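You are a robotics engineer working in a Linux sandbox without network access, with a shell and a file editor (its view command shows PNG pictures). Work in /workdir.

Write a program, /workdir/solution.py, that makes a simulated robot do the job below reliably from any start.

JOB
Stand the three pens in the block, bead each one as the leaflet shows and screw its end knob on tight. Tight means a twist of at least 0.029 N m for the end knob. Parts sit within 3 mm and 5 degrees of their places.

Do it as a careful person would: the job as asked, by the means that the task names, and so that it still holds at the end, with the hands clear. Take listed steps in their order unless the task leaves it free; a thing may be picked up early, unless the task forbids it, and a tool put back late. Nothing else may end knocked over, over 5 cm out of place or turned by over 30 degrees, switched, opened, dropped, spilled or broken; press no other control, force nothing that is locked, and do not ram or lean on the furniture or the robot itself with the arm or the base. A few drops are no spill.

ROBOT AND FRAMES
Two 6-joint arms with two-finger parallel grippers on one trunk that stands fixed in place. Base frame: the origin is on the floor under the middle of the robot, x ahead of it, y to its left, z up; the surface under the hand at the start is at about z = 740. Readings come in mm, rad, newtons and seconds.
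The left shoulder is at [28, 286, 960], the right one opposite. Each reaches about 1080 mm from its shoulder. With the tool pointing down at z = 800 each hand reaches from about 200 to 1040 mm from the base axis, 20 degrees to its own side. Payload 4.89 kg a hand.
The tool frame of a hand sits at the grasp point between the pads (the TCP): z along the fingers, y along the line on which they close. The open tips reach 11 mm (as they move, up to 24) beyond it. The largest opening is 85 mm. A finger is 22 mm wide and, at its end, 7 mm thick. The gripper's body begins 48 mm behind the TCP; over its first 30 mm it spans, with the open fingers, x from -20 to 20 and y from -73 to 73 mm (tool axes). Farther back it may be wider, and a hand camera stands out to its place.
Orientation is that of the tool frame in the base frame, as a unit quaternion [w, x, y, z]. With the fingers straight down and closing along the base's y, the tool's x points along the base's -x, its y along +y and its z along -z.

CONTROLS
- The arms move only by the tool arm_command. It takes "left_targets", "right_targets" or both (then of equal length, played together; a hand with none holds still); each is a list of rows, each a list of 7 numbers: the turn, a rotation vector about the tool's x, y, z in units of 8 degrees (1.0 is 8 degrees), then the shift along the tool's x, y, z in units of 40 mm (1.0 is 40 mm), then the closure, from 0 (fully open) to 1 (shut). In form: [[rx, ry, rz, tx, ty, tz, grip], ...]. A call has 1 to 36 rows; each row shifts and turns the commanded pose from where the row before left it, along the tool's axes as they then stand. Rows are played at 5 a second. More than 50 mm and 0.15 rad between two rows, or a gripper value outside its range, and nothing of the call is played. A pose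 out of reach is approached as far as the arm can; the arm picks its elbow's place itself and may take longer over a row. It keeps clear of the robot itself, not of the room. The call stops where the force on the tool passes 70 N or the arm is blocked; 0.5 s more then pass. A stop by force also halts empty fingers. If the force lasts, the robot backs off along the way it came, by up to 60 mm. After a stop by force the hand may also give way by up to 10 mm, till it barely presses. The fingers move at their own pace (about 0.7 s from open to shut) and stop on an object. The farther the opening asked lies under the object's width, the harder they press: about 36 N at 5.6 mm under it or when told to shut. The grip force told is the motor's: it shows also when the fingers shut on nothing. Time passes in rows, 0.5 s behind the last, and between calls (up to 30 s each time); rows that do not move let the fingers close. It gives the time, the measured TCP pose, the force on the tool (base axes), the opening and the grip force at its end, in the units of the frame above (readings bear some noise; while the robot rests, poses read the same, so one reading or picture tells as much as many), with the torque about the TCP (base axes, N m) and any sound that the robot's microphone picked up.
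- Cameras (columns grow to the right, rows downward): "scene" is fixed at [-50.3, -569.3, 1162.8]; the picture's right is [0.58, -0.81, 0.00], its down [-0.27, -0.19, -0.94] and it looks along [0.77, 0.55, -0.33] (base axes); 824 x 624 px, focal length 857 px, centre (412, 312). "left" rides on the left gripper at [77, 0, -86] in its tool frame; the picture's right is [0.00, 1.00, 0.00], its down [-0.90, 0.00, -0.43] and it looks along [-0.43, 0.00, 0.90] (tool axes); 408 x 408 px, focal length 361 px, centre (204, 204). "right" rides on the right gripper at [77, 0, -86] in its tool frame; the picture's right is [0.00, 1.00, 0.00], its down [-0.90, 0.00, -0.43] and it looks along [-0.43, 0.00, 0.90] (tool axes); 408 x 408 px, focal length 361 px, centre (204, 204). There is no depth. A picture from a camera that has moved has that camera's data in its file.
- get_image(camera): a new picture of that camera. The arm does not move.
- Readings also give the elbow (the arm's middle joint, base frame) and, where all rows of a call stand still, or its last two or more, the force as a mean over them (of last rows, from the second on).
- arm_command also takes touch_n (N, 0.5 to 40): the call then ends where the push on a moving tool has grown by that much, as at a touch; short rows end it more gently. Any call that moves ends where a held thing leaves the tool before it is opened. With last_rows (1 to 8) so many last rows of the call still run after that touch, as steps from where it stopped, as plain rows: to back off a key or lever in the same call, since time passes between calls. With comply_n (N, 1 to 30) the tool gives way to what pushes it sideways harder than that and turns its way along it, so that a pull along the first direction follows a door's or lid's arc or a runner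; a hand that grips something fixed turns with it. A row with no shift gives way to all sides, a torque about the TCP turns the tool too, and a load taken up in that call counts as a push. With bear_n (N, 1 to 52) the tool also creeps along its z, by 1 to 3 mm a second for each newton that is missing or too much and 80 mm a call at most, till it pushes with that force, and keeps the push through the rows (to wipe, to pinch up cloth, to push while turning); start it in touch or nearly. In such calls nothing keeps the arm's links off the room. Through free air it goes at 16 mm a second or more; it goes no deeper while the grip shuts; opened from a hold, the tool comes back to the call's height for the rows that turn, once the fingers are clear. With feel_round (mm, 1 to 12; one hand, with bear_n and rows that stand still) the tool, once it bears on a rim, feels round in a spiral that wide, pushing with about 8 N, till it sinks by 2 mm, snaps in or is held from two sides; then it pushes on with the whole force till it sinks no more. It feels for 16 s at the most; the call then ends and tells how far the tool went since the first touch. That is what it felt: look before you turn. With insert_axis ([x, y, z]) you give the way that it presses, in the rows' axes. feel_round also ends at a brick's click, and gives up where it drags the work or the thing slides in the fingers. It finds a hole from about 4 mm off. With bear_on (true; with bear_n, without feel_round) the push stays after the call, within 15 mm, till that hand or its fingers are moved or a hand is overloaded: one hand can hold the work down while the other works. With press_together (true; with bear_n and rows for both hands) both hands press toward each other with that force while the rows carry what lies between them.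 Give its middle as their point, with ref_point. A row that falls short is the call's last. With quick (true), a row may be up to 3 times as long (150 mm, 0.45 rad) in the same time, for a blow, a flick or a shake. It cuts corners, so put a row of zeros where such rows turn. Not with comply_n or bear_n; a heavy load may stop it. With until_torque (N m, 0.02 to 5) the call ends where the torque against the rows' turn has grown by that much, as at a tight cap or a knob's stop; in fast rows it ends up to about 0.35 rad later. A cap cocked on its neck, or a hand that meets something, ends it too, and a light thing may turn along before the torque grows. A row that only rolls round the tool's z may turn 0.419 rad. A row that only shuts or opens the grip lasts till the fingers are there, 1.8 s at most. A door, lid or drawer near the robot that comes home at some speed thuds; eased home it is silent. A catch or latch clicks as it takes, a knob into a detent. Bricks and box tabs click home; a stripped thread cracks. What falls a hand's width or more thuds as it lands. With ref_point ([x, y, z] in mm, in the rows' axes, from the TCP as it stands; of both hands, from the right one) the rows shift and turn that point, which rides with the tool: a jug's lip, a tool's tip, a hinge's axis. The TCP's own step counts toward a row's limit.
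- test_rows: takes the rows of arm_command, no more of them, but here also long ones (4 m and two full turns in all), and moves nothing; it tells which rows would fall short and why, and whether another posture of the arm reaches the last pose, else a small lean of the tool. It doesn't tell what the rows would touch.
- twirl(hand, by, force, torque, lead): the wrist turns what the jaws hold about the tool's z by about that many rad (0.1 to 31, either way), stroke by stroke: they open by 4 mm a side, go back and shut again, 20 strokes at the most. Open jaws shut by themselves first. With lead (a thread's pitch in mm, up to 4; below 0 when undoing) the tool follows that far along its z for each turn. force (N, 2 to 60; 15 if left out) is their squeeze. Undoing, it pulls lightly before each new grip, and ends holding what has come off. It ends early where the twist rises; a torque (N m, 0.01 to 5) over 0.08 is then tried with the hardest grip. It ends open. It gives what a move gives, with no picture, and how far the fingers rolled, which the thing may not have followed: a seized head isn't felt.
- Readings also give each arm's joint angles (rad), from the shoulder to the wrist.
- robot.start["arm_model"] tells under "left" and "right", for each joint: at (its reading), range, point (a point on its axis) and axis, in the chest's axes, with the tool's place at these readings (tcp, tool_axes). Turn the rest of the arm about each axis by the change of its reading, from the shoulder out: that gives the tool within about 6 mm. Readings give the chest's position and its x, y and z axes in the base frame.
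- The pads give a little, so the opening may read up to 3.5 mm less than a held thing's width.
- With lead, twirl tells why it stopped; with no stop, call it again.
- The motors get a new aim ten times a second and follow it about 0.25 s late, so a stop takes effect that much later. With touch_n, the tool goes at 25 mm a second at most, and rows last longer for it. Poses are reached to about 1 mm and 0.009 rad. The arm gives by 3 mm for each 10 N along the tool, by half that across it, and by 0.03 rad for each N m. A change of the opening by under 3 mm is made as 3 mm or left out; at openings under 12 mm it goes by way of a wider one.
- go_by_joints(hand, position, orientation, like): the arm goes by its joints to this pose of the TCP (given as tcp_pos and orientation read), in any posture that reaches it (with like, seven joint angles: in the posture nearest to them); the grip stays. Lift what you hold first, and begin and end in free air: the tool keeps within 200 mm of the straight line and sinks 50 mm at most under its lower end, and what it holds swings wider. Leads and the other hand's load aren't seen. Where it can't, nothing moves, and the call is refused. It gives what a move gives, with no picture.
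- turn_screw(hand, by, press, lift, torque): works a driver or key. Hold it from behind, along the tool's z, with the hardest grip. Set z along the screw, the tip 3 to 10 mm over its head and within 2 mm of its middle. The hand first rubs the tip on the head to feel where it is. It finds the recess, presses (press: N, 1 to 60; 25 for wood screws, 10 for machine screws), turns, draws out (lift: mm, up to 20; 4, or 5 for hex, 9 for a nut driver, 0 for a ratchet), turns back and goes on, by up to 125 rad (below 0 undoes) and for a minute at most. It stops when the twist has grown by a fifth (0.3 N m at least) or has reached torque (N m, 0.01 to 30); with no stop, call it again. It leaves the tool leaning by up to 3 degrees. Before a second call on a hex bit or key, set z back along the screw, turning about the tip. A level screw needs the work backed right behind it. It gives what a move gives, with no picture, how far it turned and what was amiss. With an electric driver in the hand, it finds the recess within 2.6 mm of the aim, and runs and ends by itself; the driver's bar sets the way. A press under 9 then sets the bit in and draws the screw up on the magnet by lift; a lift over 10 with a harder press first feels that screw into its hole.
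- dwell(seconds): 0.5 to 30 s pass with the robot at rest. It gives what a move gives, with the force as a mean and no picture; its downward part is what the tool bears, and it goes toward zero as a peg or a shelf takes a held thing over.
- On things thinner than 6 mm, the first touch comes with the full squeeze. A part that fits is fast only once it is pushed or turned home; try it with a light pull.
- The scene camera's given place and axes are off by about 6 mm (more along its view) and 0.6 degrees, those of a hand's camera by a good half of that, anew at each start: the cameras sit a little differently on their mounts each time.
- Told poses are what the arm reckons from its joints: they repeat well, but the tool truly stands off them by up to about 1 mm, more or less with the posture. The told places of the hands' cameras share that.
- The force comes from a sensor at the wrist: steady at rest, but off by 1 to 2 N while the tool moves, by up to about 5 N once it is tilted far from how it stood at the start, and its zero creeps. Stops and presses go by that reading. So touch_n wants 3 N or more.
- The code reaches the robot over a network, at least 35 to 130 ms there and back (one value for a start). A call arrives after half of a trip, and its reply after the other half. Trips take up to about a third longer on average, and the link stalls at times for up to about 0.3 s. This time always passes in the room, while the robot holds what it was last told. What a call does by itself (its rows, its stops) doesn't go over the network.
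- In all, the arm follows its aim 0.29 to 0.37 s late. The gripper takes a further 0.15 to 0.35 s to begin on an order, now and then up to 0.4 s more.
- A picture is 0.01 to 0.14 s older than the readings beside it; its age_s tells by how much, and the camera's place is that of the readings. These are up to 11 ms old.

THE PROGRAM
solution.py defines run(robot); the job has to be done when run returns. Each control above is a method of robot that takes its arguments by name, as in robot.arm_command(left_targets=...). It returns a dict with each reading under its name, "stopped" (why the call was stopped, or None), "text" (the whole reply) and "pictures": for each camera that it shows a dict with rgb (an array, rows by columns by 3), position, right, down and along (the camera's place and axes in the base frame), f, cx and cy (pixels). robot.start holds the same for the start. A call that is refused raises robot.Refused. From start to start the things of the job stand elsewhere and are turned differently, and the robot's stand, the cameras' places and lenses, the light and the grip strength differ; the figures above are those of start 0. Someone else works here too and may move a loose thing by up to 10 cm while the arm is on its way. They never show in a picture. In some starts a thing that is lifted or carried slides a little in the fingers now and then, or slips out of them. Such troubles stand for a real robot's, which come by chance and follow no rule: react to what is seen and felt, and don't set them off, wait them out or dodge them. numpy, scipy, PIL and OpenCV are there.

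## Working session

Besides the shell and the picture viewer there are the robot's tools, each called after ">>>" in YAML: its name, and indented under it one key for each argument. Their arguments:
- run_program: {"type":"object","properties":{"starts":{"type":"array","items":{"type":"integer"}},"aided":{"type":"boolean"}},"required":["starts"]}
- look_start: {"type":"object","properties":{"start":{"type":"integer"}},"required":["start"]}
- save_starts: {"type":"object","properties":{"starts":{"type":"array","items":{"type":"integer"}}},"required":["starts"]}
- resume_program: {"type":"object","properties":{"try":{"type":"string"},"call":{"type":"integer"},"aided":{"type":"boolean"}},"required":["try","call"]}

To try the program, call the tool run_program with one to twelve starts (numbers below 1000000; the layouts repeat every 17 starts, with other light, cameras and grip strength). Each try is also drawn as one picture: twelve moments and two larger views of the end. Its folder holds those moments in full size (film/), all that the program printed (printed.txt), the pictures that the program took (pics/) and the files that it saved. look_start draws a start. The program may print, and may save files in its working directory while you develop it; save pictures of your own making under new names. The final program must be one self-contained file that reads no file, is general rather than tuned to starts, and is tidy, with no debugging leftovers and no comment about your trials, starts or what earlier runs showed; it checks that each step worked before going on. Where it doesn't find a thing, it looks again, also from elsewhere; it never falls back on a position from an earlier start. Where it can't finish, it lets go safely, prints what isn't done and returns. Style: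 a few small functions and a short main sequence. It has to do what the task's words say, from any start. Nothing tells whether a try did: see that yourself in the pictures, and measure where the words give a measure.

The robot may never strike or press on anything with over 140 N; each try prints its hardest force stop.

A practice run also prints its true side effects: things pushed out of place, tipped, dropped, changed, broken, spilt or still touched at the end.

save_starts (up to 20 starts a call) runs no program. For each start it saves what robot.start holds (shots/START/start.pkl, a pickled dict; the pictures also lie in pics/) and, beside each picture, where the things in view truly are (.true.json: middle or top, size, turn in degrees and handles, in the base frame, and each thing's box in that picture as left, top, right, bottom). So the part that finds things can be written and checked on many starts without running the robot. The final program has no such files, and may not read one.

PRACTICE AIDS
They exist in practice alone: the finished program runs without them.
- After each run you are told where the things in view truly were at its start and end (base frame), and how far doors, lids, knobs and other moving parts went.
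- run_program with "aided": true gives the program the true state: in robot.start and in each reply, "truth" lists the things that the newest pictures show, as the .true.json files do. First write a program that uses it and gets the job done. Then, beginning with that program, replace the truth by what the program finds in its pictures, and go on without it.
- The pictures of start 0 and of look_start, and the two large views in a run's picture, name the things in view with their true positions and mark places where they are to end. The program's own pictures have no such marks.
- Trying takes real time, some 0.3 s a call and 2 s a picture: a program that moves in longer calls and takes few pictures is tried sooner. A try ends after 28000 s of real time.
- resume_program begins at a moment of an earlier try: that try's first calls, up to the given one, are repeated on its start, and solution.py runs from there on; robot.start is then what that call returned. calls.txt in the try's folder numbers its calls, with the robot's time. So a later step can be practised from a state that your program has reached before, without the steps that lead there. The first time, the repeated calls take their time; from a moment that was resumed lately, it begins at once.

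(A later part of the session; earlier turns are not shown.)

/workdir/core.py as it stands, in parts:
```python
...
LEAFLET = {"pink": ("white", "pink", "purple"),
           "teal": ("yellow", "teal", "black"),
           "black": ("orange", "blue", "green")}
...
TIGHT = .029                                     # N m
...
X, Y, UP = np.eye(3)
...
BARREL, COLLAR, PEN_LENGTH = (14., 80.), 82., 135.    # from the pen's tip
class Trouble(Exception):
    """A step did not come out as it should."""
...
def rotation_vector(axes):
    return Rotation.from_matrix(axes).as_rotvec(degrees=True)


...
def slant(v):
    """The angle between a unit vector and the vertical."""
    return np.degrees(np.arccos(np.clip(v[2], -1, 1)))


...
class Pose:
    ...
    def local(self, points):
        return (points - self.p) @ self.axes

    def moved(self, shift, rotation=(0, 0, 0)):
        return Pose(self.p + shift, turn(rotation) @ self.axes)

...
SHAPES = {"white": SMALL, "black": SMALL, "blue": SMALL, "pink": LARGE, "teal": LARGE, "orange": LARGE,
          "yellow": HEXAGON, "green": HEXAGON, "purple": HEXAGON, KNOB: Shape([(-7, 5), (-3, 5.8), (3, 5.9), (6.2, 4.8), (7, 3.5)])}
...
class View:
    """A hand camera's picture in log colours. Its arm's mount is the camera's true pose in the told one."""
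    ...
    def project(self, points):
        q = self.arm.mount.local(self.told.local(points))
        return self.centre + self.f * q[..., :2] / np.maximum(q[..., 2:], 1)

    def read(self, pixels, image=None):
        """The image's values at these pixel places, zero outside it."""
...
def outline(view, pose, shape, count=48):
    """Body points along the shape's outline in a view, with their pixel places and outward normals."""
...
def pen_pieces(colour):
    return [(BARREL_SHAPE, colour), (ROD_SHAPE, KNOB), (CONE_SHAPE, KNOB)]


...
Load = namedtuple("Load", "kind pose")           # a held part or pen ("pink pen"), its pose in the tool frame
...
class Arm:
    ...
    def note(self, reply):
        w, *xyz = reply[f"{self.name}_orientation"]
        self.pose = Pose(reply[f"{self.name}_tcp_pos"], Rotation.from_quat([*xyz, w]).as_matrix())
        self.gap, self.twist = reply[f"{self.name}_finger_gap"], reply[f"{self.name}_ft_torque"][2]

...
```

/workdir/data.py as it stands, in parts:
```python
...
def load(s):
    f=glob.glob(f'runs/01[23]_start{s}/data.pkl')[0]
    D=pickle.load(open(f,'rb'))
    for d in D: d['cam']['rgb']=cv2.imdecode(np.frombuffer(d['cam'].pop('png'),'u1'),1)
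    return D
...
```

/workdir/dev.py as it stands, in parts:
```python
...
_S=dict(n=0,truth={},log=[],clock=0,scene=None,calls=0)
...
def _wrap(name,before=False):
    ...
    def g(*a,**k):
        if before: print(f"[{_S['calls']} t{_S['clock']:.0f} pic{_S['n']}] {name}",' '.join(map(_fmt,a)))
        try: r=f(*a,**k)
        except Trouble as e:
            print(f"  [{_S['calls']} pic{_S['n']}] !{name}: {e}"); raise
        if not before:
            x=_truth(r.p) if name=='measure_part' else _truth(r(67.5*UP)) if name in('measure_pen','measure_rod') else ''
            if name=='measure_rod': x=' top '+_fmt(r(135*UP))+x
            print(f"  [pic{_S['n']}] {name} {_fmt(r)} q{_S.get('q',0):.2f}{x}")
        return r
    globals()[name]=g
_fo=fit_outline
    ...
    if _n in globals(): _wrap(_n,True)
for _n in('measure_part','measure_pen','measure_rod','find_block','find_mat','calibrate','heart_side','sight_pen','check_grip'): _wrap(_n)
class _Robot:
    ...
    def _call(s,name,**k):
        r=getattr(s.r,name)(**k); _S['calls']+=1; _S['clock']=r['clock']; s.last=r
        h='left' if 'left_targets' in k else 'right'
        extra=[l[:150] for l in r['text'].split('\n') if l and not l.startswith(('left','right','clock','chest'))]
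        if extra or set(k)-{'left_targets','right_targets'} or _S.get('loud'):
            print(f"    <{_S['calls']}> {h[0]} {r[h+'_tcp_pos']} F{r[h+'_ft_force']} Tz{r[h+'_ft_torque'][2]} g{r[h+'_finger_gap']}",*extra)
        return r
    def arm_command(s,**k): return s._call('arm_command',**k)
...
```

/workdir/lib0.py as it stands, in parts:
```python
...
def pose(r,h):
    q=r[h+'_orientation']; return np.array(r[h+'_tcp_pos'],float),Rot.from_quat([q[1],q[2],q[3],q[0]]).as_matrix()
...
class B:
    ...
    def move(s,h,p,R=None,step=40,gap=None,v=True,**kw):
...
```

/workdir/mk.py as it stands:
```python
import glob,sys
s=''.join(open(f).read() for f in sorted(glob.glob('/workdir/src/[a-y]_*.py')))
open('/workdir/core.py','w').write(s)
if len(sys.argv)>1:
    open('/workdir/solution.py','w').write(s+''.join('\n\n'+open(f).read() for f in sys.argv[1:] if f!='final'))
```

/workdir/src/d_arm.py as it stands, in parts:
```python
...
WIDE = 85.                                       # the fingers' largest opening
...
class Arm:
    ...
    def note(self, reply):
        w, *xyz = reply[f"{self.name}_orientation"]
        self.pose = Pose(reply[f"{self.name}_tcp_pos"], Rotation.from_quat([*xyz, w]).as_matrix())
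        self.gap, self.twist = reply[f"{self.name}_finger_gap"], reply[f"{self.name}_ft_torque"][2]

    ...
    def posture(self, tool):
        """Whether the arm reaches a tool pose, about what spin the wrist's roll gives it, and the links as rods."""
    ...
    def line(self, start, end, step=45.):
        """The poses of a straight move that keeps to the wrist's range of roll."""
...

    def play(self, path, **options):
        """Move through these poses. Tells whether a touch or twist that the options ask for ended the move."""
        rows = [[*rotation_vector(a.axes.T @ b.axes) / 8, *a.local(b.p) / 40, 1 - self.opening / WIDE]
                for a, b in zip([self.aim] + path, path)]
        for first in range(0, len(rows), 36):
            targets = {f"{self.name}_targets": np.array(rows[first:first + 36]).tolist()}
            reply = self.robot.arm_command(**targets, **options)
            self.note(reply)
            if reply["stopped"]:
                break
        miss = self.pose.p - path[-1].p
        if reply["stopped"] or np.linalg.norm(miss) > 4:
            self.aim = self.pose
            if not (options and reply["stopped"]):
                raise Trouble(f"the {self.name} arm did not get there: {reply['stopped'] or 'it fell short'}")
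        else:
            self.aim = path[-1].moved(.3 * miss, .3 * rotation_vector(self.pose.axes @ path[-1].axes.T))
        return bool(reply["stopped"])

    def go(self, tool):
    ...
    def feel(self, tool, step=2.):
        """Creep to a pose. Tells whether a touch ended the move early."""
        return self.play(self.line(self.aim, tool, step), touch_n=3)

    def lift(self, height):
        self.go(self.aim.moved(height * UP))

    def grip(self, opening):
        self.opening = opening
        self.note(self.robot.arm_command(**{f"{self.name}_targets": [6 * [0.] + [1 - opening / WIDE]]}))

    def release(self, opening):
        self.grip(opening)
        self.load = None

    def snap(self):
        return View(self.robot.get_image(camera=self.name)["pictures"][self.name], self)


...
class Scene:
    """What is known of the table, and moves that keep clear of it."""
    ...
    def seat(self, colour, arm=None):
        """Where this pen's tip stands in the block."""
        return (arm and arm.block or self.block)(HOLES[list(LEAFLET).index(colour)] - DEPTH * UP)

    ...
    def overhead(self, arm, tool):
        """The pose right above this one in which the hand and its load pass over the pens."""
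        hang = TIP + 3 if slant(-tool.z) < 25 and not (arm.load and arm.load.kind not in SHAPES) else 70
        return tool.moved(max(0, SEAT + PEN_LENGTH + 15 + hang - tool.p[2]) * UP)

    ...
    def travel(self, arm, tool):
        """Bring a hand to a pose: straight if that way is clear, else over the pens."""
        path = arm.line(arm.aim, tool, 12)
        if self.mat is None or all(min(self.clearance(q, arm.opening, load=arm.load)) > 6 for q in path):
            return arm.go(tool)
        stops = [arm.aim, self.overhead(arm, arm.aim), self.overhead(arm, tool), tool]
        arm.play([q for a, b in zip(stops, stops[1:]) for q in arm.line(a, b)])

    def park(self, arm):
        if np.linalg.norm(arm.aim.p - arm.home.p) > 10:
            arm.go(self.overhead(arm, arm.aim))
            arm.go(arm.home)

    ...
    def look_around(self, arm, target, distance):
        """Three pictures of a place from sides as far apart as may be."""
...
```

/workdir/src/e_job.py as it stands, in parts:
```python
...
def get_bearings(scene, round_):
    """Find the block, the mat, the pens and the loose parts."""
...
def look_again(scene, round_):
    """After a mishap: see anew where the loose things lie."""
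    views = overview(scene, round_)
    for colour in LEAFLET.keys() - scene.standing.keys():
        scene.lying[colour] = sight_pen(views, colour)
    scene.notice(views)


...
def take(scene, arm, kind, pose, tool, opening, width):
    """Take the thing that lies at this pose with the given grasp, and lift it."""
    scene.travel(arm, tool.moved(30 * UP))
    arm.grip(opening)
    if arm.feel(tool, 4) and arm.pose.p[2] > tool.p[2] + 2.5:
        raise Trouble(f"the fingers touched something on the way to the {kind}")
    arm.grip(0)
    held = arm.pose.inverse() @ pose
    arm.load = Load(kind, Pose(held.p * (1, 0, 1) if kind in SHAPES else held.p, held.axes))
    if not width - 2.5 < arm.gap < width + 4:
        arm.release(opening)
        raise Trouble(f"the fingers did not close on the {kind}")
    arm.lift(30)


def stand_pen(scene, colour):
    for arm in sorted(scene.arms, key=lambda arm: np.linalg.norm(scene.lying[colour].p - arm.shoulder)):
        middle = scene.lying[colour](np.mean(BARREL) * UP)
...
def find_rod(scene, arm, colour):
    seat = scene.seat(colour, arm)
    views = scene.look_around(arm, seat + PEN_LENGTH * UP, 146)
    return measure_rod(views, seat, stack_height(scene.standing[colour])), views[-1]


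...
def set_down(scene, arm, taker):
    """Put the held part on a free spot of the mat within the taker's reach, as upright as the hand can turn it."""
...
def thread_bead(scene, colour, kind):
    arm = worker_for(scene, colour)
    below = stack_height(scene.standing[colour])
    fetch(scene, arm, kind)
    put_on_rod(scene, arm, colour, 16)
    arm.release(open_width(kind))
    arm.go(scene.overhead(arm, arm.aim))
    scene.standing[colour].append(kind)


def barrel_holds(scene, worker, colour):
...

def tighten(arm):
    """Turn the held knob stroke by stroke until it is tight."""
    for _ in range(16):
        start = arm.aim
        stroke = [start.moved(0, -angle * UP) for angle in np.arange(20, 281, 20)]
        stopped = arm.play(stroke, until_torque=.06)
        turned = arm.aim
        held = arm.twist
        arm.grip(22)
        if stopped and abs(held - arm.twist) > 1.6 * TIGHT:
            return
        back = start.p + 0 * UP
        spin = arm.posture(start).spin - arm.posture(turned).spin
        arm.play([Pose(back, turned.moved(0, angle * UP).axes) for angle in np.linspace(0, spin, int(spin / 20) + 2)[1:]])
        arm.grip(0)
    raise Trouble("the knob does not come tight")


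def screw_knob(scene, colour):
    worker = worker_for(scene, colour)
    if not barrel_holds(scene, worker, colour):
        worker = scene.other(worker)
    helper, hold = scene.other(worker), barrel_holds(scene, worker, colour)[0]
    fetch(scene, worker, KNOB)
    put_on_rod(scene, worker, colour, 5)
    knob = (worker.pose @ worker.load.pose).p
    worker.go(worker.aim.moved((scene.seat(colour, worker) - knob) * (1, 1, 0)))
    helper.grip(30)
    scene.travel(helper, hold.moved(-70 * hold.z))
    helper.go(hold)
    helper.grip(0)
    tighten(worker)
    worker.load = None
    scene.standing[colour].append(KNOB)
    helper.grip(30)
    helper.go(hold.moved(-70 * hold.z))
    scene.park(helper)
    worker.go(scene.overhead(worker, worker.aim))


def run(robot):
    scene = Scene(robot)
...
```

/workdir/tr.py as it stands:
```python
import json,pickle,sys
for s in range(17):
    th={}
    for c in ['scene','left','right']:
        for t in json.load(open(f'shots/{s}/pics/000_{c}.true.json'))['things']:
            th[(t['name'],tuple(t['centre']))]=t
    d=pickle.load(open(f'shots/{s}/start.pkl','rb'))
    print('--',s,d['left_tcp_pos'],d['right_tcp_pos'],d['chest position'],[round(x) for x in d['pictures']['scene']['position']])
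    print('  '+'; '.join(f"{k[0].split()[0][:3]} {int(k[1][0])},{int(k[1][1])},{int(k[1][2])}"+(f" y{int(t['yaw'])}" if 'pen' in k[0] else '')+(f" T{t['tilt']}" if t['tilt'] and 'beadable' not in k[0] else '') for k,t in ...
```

View /workdir/runs/016_start0/film.png

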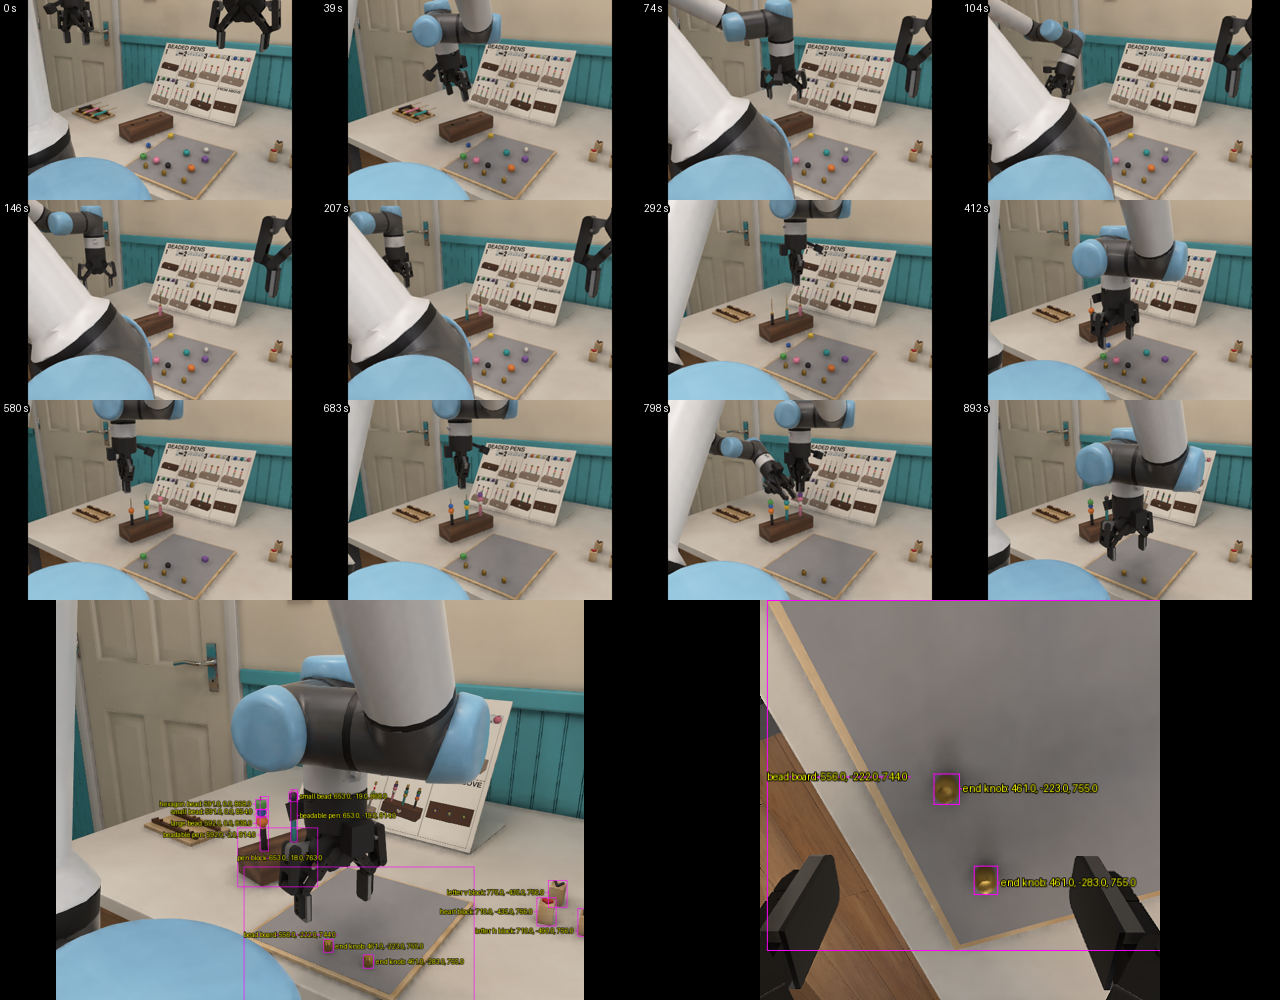

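```bash
cd /workdir && cat data.py off.py; ls runs/016_start0/pics | head -5; cat > rl.py <<'EOF'
import pickle,cv2,numpy as np,glob
from core import *
class FA: pass
def load(run):
    d=glob.glob(f'/workdir/runs/{run:03d}_*')[0]
    out={}
    for e in pickle.load(open(d+'/data.pkl','rb')):
        out[e['tag']]=e
    return out
def view(e):
    c=dict(e['cam']); c['rgb']=cv2.imdecode(np.frombuffer(c['png'],np.uint8),1)
    a=FA(); h=e['hand']; a.name=h; r=e['read']
    w,*xyz=r[h+'_orientation']; a.pose=Pose(r[h+'_tcp_pos'],Rotation.from_quat([*xyz,w]).as_matrix()); a.gap=r[h+'_finger_gap']
    a.mount=Pose(*e['mount']); a.load=e['load'] and Load(e['load'][0],Pose(*e['load'][1:]))
    v=View(c,a); v.rgb=c['rgb']; v.truth=e['truth']; v.tag=e['tag']; return v
def sheet(ims,cols,path):
    h,w=ims[0].shape[:2]; rows=(len(ims)+cols-1)//cols
    S=np.zeros((rows*h,cols*w,3),np.uint8)
    for k,im in enumerate(ims): S[k//cols*h:k//cols*h+h,k%cols*w:k%cols*w+w]=im
    cv2.imwrite(path,S[...,::-1])
def crop(v,c,r,z,pts=()):
    c=np.array(c,float); M=np.array([[z,0,z*(r-c[0])],[0,z,z*(r-c[1])]])
    im=cv2.warpAffine(v.rgb,M,(int(2*r*z),)*2,flags=cv2.INTER_CUBIC)
    for p in pts: cv2.circle(im,tuple(np.round(z*(p-c+r)).astype(int)),1,(255,0,0),-1)
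    cv2.putText(im,str(v.tag),(3,14),0,.5,(255,255,0),1)
    return im
EOF
cat > a.py <<'EOF'
from rl import *
D=load(16); ims=[]
for t in (26,33,40): 
    v=view(D[t]); p=v.tool@v.arm.load.pose
    ims.append(crop(v,(204,204),204,320/408,np.vstack([outline(v,p,s)[1] for s,_ in pen_pieces('x')])))
for t in (49,55,61,67,82,88,94,100,106):
    v=view(D[t]); p=v.tool@v.arm.load.pose
    ims.append(crop(v,v.project(p.p)-[0,15],64,2.5,outline(v,p,SHAPES[v.arm.load.kind])[1]))
sheet(ims,4,'v/a.png')
EOF
python a.py
```

```text
import pickle,glob,cv2,numpy as np
def load(s):
    f=glob.glob(f'runs/01[23]_start{s}/data.pkl')[0]
    D=pickle.load(open(f,'rb'))
    for d in D: d['cam']['rgb']=cv2.imdecode(np.frombuffer(d['cam'].pop('png'),'u1'),1)
    return D
def grid(ims,cols,path,scale=1):
    h,w=ims[0].shape[:2]; ims=list(ims)+[np.zeros_like(ims[0])]*(-len(ims)%cols)
    M=np.vstack([np.hstack(ims[i:i+cols]) for i in range(0,len(ims),cols)])
    cv2.imwrite(path,cv2.resize(M,None,fx=scale,fy=scale,interpolation=cv2.INTER_AREA if scale<1 else cv2.INTER_CUBIC)[...,::-1])
def proj(c,P):
    d=np.asarray(P,float)-c['position']; z=d@c['along']
    return np.stack([c['cx']-.5+c['f']*(d@c['right'])/z,c['cy']-.5+c['f']*(d@c['down'])/z],-1)
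def crop(d,P,r=36):
    u,v=proj(d['cam'],P); return cv2.getRectSubPix(d['cam']['rgb'],(2*r,2*r),(float(u),float(v)))
from core import *
from data import load,grid
import pickle,types
def fake(d,mounts):
    h=d['hand']; r=d['read']; q=r[h+'_orientation']
    a=types.SimpleNamespace(pose=Pose(r[h+'_tcp_pos'],Rotation.from_quat([*q[1:],q[0]]).as_matrix()),gap=r[h+'_finger_gap'],mount=Pose((0,0,0)),name=h)
    v=View(d['cam'],a); v.arm=mounts[h]; v.rgb=d['cam']['rgb']; v.tag=d['tag']; v.truth=d['truth']; v.hand=h
    return v
def views(s,cal=True):
    m={h:types.SimpleNamespace(mount=Pose((0,0,0)),name=h) for h in('left','right')}
    V=[fake(d,m) for d in load(s)]
    if cal:
        C=pickle.load(open('mounts.pkl','rb'))
        for h in m: m[h].mount=Pose(*C[s,h])
    return V,m
def draw(v,pose,shape,r=32,k=4,extra=()):
    c=v.project(pose(shape.points.mean(0)))
    im=cv2.resize(cv2.getRectSubPix(v.rgb,(2*r,2*r),tuple(map(float,c))),None,fx=k,fy=k,interpolation=cv2.INTER_CUBIC)
    _,px,n=outline(v,pose,shape)
    for p in list(px)+[v.project(e) for e in extra]: cv2.circle(im,tuple(np.round((p-c+r)*k-.5).astype(int)),1,(255,0,0),-1)
    return im
000_left.json
000_left.png
000_right.json
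000_right.png
000_scene.json
```

View /workdir/v/a.png

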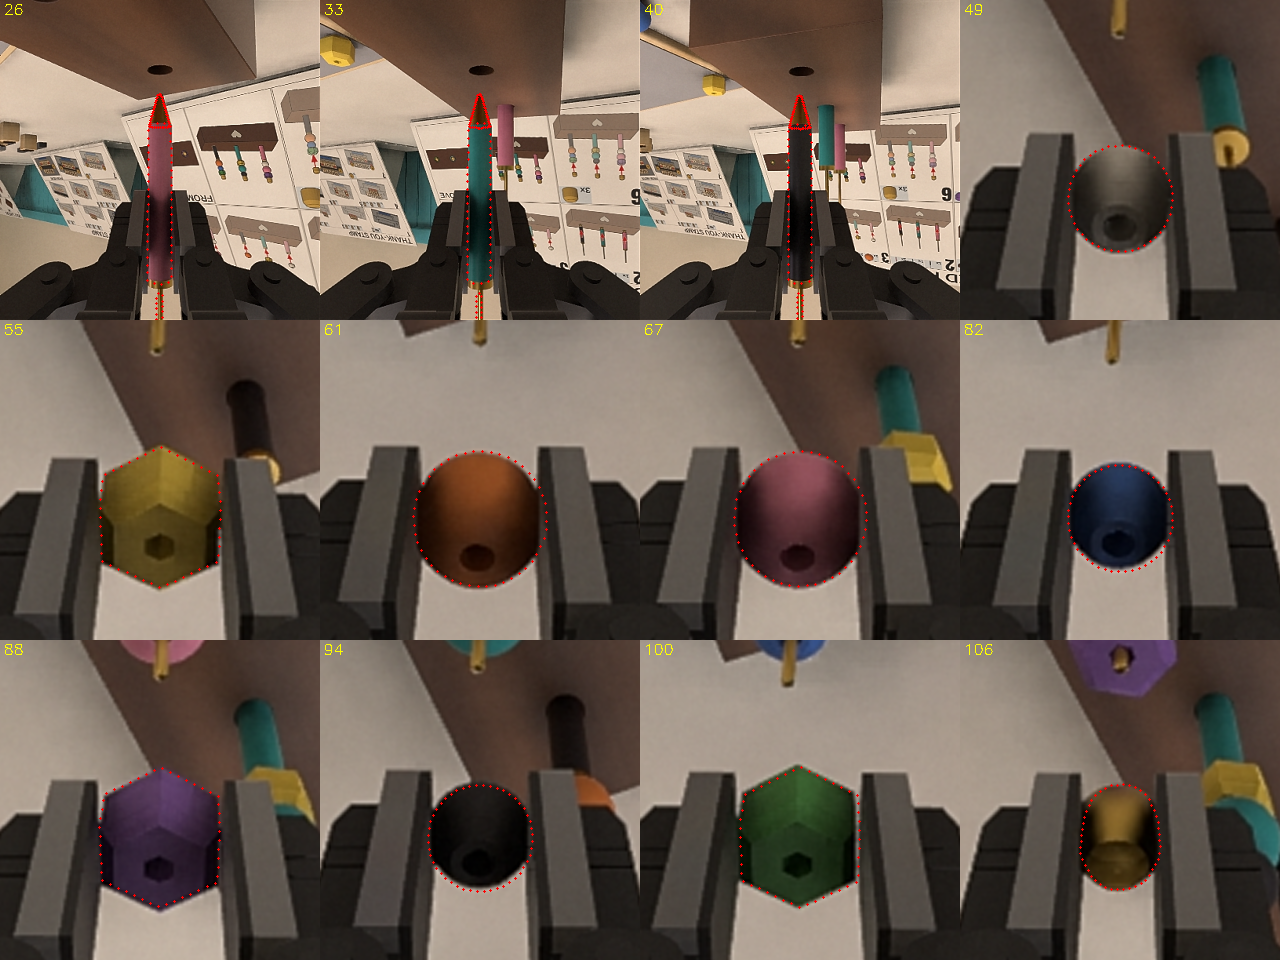

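```bash
cd /workdir && cat > p.py <<'EOF'
import re,sys
def sub(f,a,b,n=1):
    f='/workdir/'+f; s=open(f).read()
    assert s.count(a)>=1,('missing',a)
    assert n==0 or s.count(a)==n,('count',s.count(a),a)
    open(f,'w').write(s.replace(a,b))
def fn(f,name,new):
    """replace a top-level function or a method"""
    f='/workdir/'+f; s=open(f).read()
    m=re.search(r'^( *)def '+name+r'\(.*?(?=\n+(?:\1(?:def |@|class |# ---)|[^\s\n])|\Z)',s,re.S|re.M)
    assert m,name
    open(f,'w').write(s[:m.start()]+new.strip('\n')+('\n' if m.end()==len(s) else '')+s[m.end():])
EOF
cat > e.py <<'EOF'
from p import *
fn('src/d_arm.py','play','''
    def play(self, path, **options):
        """Move through these poses. Tells whether the touch or twist that the options ask for ended the move."""
        rows = [[*rotation_vector(a.axes.T @ b.axes) / 8, *a.local(b.p) / 40, 1 - self.opening / WIDE]
                for a, b in zip([self.aim] + path, path)]
        for first in range(0, len(rows), 36):
            targets = {f"{self.name}_targets": np.array(rows[first:first + 36]).tolist()}
            reply = self.robot.arm_command(**targets, **options)
            self.note(reply)
            if stopped := reply["stopped"]:
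                self.aim = self.pose
                if not (options and "asked" in stopped):
                    raise Trouble(f"the {self.name} arm {stopped}")
                return True
        miss, skew = self.pose.p - path[-1].p, rotation_vector(self.pose.axes @ path[-1].axes.T)
        share = 1 if np.linalg.norm(miss) > 2 else .35
        self.aim = path[-1].moved(share * miss, share * skew)
        return False
''')
fn('src/d_arm.py','go','''
    def go(self, *stops):
        """Move straight from pose to pose, and make up for a miss at the end."""
        for _ in range(3):
            self.play([q for a, b in zip((self.aim,) + stops, stops) for q in self.line(a, b)])
            if np.linalg.norm(self.pose.p - stops[-1].p) <= 2:
                return
            stops = stops[-1:]
        raise Trouble(f"the {self.name} arm falls short")
''')
sub('src/d_arm.py','''        stops = [arm.aim, self.overhead(arm, arm.aim), self.overhead(arm, tool), tool]
        arm.play([q for a, b in zip(stops, stops[1:]) for q in arm.line(a, b)])''','''        arm.go(self.overhead(arm, arm.aim), self.overhead(arm, tool), tool)''')
sub('src/d_arm.py','''            arm.go(self.overhead(arm, arm.aim))
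            arm.go(arm.home)''','''            arm.go(self.overhead(arm, arm.aim), arm.home)''')
fn('src/e_job.py','tighten','''
def tighten(arm):
    """Turn the held knob stroke by stroke until it is tight."""
    start = arm.aim
    for _ in range(16):
        stopped = arm.play([start.moved(0, -angle * UP) for angle in range(20, 281, 20)], until_torque=.045)
        twist = arm.twist
        arm.grip(22)
        if stopped and arm.twist - twist > 1.8 * TIGHT:
            arm.aim = arm.pose
            return
        turned = arm.posture(start).spin - arm.posture(arm.aim).spin
        arm.play([start.moved(0, -angle * UP) for angle in np.linspace(turned, 0, int(turned / 20) + 2)[1:]])
        arm.grip(0)
    raise Trouble("the knob does not come tight")
''')
fn('src/e_job.py','run','''
def recover(scene, round_):
    for arm in scene.arms:
        if arm.load and arm.gap > 6 and arm.load.kind in SHAPES:
            arm.go(scene.overhead(arm, arm.aim))
            set_down(scene, arm, arm)
        arm.release(max(arm.gap + 12, 20))
        scene.park(arm)
    look_again(scene, round_)


def attempt(scene, step, *what):
    for round_ in range(3):
        try:
            if round_:
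                recover(scene, round_)
            return step(scene, *what)
        except Trouble as trouble:
            print(trouble)
    raise Trouble("gave up")


def run(robot):
    scene = Scene(robot)
    get_bearings(scene, 0)
    for colour in LEAFLET:
        attempt(scene, stand_pen, colour)
    for layer, colour in product(range(3), LEAFLET):
        attempt(scene, thread_bead, colour, LEAFLET[colour][layer])
    for colour in LEAFLET:
        attempt(scene, screw_knob, colour)
    for arm in scene.arms:
        scene.park(arm)
''')
sub('src/e_job.py','''    arm.grip(opening)
    if arm.feel(tool, 4)''','''    arm.grip(opening)
    arm.snap()
    if arm.feel(tool, 4)''')
sub('src/e_job.py','''    arm.lift(30)


def stand_pen''','''    arm.lift(30)
    arm.snap()


def stand_pen''')
sub('src/e_job.py','''    scene.standing[colour].append(kind)
''','''    scene.standing[colour].append(kind)
    find_rod(scene, arm, colour)
''')
sub('src/e_job.py','''    worker.go(scene.overhead(worker, worker.aim))
''','''    worker.go(scene.overhead(worker, worker.aim))
    worker.release(WIDE)
    scene.look_around(worker, scene.seat(colour) + PEN_LENGTH * UP, 146)
''')
sub('dev.py','''        return r
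    def _call(''','''        if arm.load and r.get('truth'):
            q=arm.pose@arm.load.pose; ispen=arm.load.kind not in SHAPES; m=q(67.5*UP) if ispen else q.p
            t=min(r['truth'],key=lambda t:np.linalg.norm(np.array(t['centre'])-m)); d=(t['centre']-m)@arm.pose.axes
            if np.linalg.norm(d)>2.3 or abs((t['tilt']-slant(q.z)+90)%180-90)>4.5: print(f"  [pic{_S['n']}] HELD {t['name']} off{np.round(d,1).tolist()} T{t['tilt']} exp{slant(q.z):.0f} gap{arm.gap}")
        for t in r.get('truth') or []:
            _S.setdefault('seen',{})
        return r
    def _call(''')
sub('dev.py','''extra=[l[:150] for l''','''extra=[l[:110] for l''')
sub('dev.py',",'sight_pen','check_grip')",",'sight_pen')")
sub('dev.py','''        if extra or set(k)-{'left_targets','right_targets'} or _S.get('loud'):''','''        if extra or _S.get('loud') and _S.get('was'):''')
sub('dev.py','''*extra)
        return r''','''*extra)
        _S['was']=r['stopped']
        return r''')
EOF
python e.py && python mk.py dev.py && grep -n "stopped" runs/0*/printed.txt | sed 's/.*stopped in/stopped in/' | cut -c1-260 | sed 's/row [0-9]*/row N/' | sort | uniq -c | sort -rn | head; python tr.py | cut -c1-250 | head -40
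```

```text
      2 stopped in row N (right hand): the force on the tool changed by as much as was asked; the commanded pose now lies on the row's line, as far along as the tool got"]
      2 stopped in row N (right hand): the force on the tool changed by as much as was asked; the commanded pose now lies on the row's line, as far along as t
      1 stopped in row N (right hand): the torque grew by the amount asked; the commanded pose is now the measured one
      1 runs/016_start0/printed.txt:165:    raise Trouble(f"the {self.name} arm did not get there: {reply['stopped'] or 'it fell short'}")
      1 runs/015_start0/printed.txt:16:    raise Trouble(f"the {self.name} arm did not get there: {reply['stopped'] or 'it fell short'}")
      1 runs/014_start0/printed.txt:14:    raise Trouble(f"the {self.name} arm did not get there: {reply['stopped'] or 'it fell short'}")
      1 runs/006_start0/printed.txt:40:stopped: the twist at the wrist rose to the torque asked for
      1 runs/006_start0/printed.txt:14: r t 248.8 [652.5, -17.6, 902.4] F [-0.7, -0.8, -0.9] T [0.11, -0.09, 0.06] gap 19.2 0.1 ['fingers rolled: 1.065', 'strokes: 3', 'stopped: the twist at the wrist rose to the torque asked for'] STOP
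      1 runs/003_start0/printed.txt:46:{'stopped': None, 'text': 'every row Nis in reach', 'every row is in reach': '', 'pictures': {}}
      1 runs/002_start0/printed.txt:26:taken dict_keys(['stopped', 'text', 'taken', 'truth', 'pictures'])
-- 0 [534.0, 170.8, 1062.7] [550.0, -367.9, 1084.9] [-0.1, -0.0, 960.0] [-50, -569, 1163]
  bea 669,214,761 y-95; bea 674,267,761 y-95; bea 679,319,761 y-95; end 460,-163,755; end 461,-283,755; end 461,-223,755; hex 494,-128,755; hex 581,-282,755; hex 651,-120,755; lar 495,-174,757; lar 516,-273,757; lar 581,-222,757; pen 653,-18,763 y166
-- 1 [537.6, 160.0, 1045.3] [547.2, -312.0, 999.3] [-0.1, -0.1, 960.1] [525, 30, 1748]
  bea 740,168,761 y-99; bea 748,221,761 y-99; bea 757,272,761 y-99; end 625,-215,755; end 630,-275,755; end 635,-335,755; hex 653,-181,755; hex 738,-164,755; hex 755,-324,755; lar 695,-329,757; lar 750,-264,757; lar 778,-150,757 T11; pen 786,7,763 y8
-- 2 [682.9, 253.7, 1045.9] [590.3, -305.6, 1097.4] [0.1, -0.0, 960.0] [150, -711, 1172]
  bea 523,341,761 y-62; bea 548,295,761 y-62; bea 573,248,761 y-62; end 438,-268,755; end 442,-208,755; end 445,-148,755; hex 476,-264,755; hex 558,-275,755; hex 590,-173,755; lar 512,-119,757; lar 522,-279,757; lar 561,-215,757; pen 553,67,763 y40; 
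-- 3 [572.5, 328.0, 1081.0] [664.8, -264.8, 1069.5] [0.0, 0.1, 959.9] [303, -573, 1343]
  bea 751,265,761 y-110; bea 769,314,761 y-110; bea 787,363,761 y-110; end 606,-225,755; end 607,-165,755; end 613,-76,755; hex 680,-55,755 T9; hex 726,-227,755; hex 726,-37,749 T90; lar 578,-65,757; lar 646,-220,757; lar 726,-152,757; pen 833,110,76
-- 4 [613.4, 295.3, 1043.6] [516.4, -217.4, 1032.1] [0.0, -0.1, 960.0] [429, -625, 1334]
  bea 697,237,761 y-92; bea 699,290,761 y-92; bea 701,342,761 y-92; end 559,-229,755; end 559,-169,755; end 559,-109,755; hex 658,-134,755; hex 679,-228,755; hex 718,-38,749 T90; lar 589,3,750 T37; lar 619,-229,757; lar 679,-168,757; pen 669,79,763 y
-- 5 [528.7, 186.3, 1084.9] [533.9, -168.4, 1023.8] [-0.1, 0.1, 960.0] [235, -580, 1164]
  bea 730,347,761 y-80; bea 739,296,761 y-80; bea 749,243,761 y-80; end 562,-219,755; end 565,-159,755; end 567,-99,755; hex 674,-84,755; hex 682,-224,755; hex 757,-22,747 T180; lar 609,-215,757; lar 639,-51,757 T13; lar 685,-164,757; pen 760,93,763 
-- 6 [563.1, 188.5, 1066.3] [657.5, -426.7, 1094.2] [-0.1, 0.0, 960.1] [770, -874, 1149]
  bea 585,170,761 y-98; bea 593,222,761 y-98; bea 600,274,761 y-98; end 487,-271,755; end 487,-211,755; end 488,-331,755; hex 463,-142,749 T90; hex 604,-119,747 T180; hex 608,-330,755; lar 536,-211,757; lar 548,-331,757; lar 607,-270,757; pen 623,9,7
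-- 7 [535.7, 164.6, 1093.1] [557.4, -203.6, 1098.0] [0.1, 0.1, 959.9] [75, -536, 1059]
  bea 715,217,761 y-91; bea 716,270,761 y-91; bea 718,322,761 y-91; end 517,-81,746 T90; end 576,-223,755; end 581,-283,755; hex 646,-153,755; hex 700,-273,755; hex 749,-119,755; lar 640,-278,757; lar 656,-71,749 T180; lar 695,-213,757; pen 758,63,76
-- 8 [586.8, 100.4, 1062.9] [688.0, -402.5, 1004.5] [-0.1, 0.1, 960.0] [128, -750, 1147]
  bea 622,187,761 y-89; bea 622,239,761 y-89; bea 623,134,761 y-89; end 488,-378,755; end 488,-318,755; end 488,-258,755; hex 467,-196,749 T49; hex 608,-378,755; hex 651,-192,749 T90; lar 555,-222,757; lar 568,-382,757; lar 608,-318,757; pen 614,-48,
-- 9 [548.0, 115.9, 1063.8] [473.5, -299.9, 1099.7] [-0.0, 0.1, 960.0] [230, -633, 1422]
  bea 656,232,761 y-68; bea 676,184,761 y-68; bea 696,135,761 y-68; end 507,-362,755; end 513,-302,755; end 518,-243,755; hex 615,-376,755; hex 692,-318,755; hex 699,-220,755; lar 498,-197,757; lar 543,-351,757; lar 632,-313,757; pen 664,-29,763 y180
-- 10 [554.9, 79.2, 1052.8] [590.3, -530.9, 1096.6] [-0.0, 0.1, 960.0] [125, -866, 1182]
  bea 563,94,761 y-121; bea 590,139,761 y-121; bea 617,183,761 y-121; end 436,-367,755; end 437,-307,755; end 438,-247,755; hex 469,-298,755; hex 556,-369,755; hex 607,-271,755; lar 471,-374,757; lar 557,-309,757; lar 598,-150,750 T77; pen 608,-77,76
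-- 11 [581.3, 132.3, 1015.1] [527.1, -326.6, 1090.9] [0.0, 0.1, 959.8] [654, 244, 1739]
  bea 659,79,761 y-109; bea 676,129,761 y-109; bea 693,179,761 y-109; end 583,-366,755; end 588,-306,755; end 627,-181,747 T129; hex 631,-287,755; hex 703,-375,755; hex 771,-233,755; lar 548,-351,757 T11; lar 584,-269,757; lar 712,-255,757; pen 729,-
-- 12 [568.5, 212.3, 1088.3] [574.4, -383.2, 1010.3] [0.2, 0.1, 959.8] [474, -234, 1763]
  bea 691,288,761 y-84; bea 696,236,761 y-84; bea 701,183,761 y-84; end 547,-156,755; end 550,-216,755; end 552,-276,755; hex 477,-244,747; hex 513,-202,755 T9; hex 719,-177,755; lar 595,-112,757; lar 612,-273,757; lar 670,-210,757; pen 683,15,763 y-
-- 13 [619.5, 209.3, 1027.4] [626.3, -290.7, 1078.0] [0.2, 0.0, 960.1] [178, -1144, 1361]
  bea 576,214,761 y-100; bea 585,267,761 y-100; bea 594,318,761 y-100; end 419,-144,755; end 430,-275,755; end 430,-215,755; hex 375,-238,749 T90; hex 522,-180,755; hex 550,-275,755; lar 464,-137,757; lar 516,-281,757; lar 550,-215,757; pen 589,71,76
-- 14 [633.3, 330.5, 1091.3] [632.1, -204.2, 1049.8] [-0.1, 0.0, 960.0] [181, -530, 1239]
  bea 660,283,761 y-92; bea 662,336,761 y-92; bea 664,388,761 y-92; end 469,-162,755; end 474,-103,755; end 491,-17,755; hex 586,-7,755; hex 589,-173,755; hex 647,13,749 T90; lar 529,-168,757; lar 551,-121,757; lar 582,-54,757; pen 665,167,763 y179; 
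-- 15 [587.1, 305.1, 1056.1] [521.0, -205.8, 1071.4] [0.2, 0.1, 959.6] [305, -600, 1386]
  bea 710,250,761 y-94; bea 713,303,761 y-94; bea 717,354,761 y-94; end 537,-214,755; end 539,-154,755; end 542,-94,755; hex 488,-167,749 T90; hex 556,-56,755; hex 657,-219,755; lar 597,-217,757; lar 659,-159,757; lar 697,-64,757; pen 688,89,763 y-11
-- 16 [554.7, 80.5, 1037.4] [604.6, -399.9, 1002.8] [-0.1, -0.0, 960.0] [659, -865, 1238]
  bea 721,285,761 y-54; bea 751,243,761 y-54; bea 783,200,761 y-54; end 627,-210,755; end 629,-322,755; end 630,-270,755; hex 728,-331,755; hex 780,-188,755; hex 784,-322,755; lar 570,-171,749 T77; lar 692,-328,757; lar 750,-266,757; pen 753,-57,763 
```

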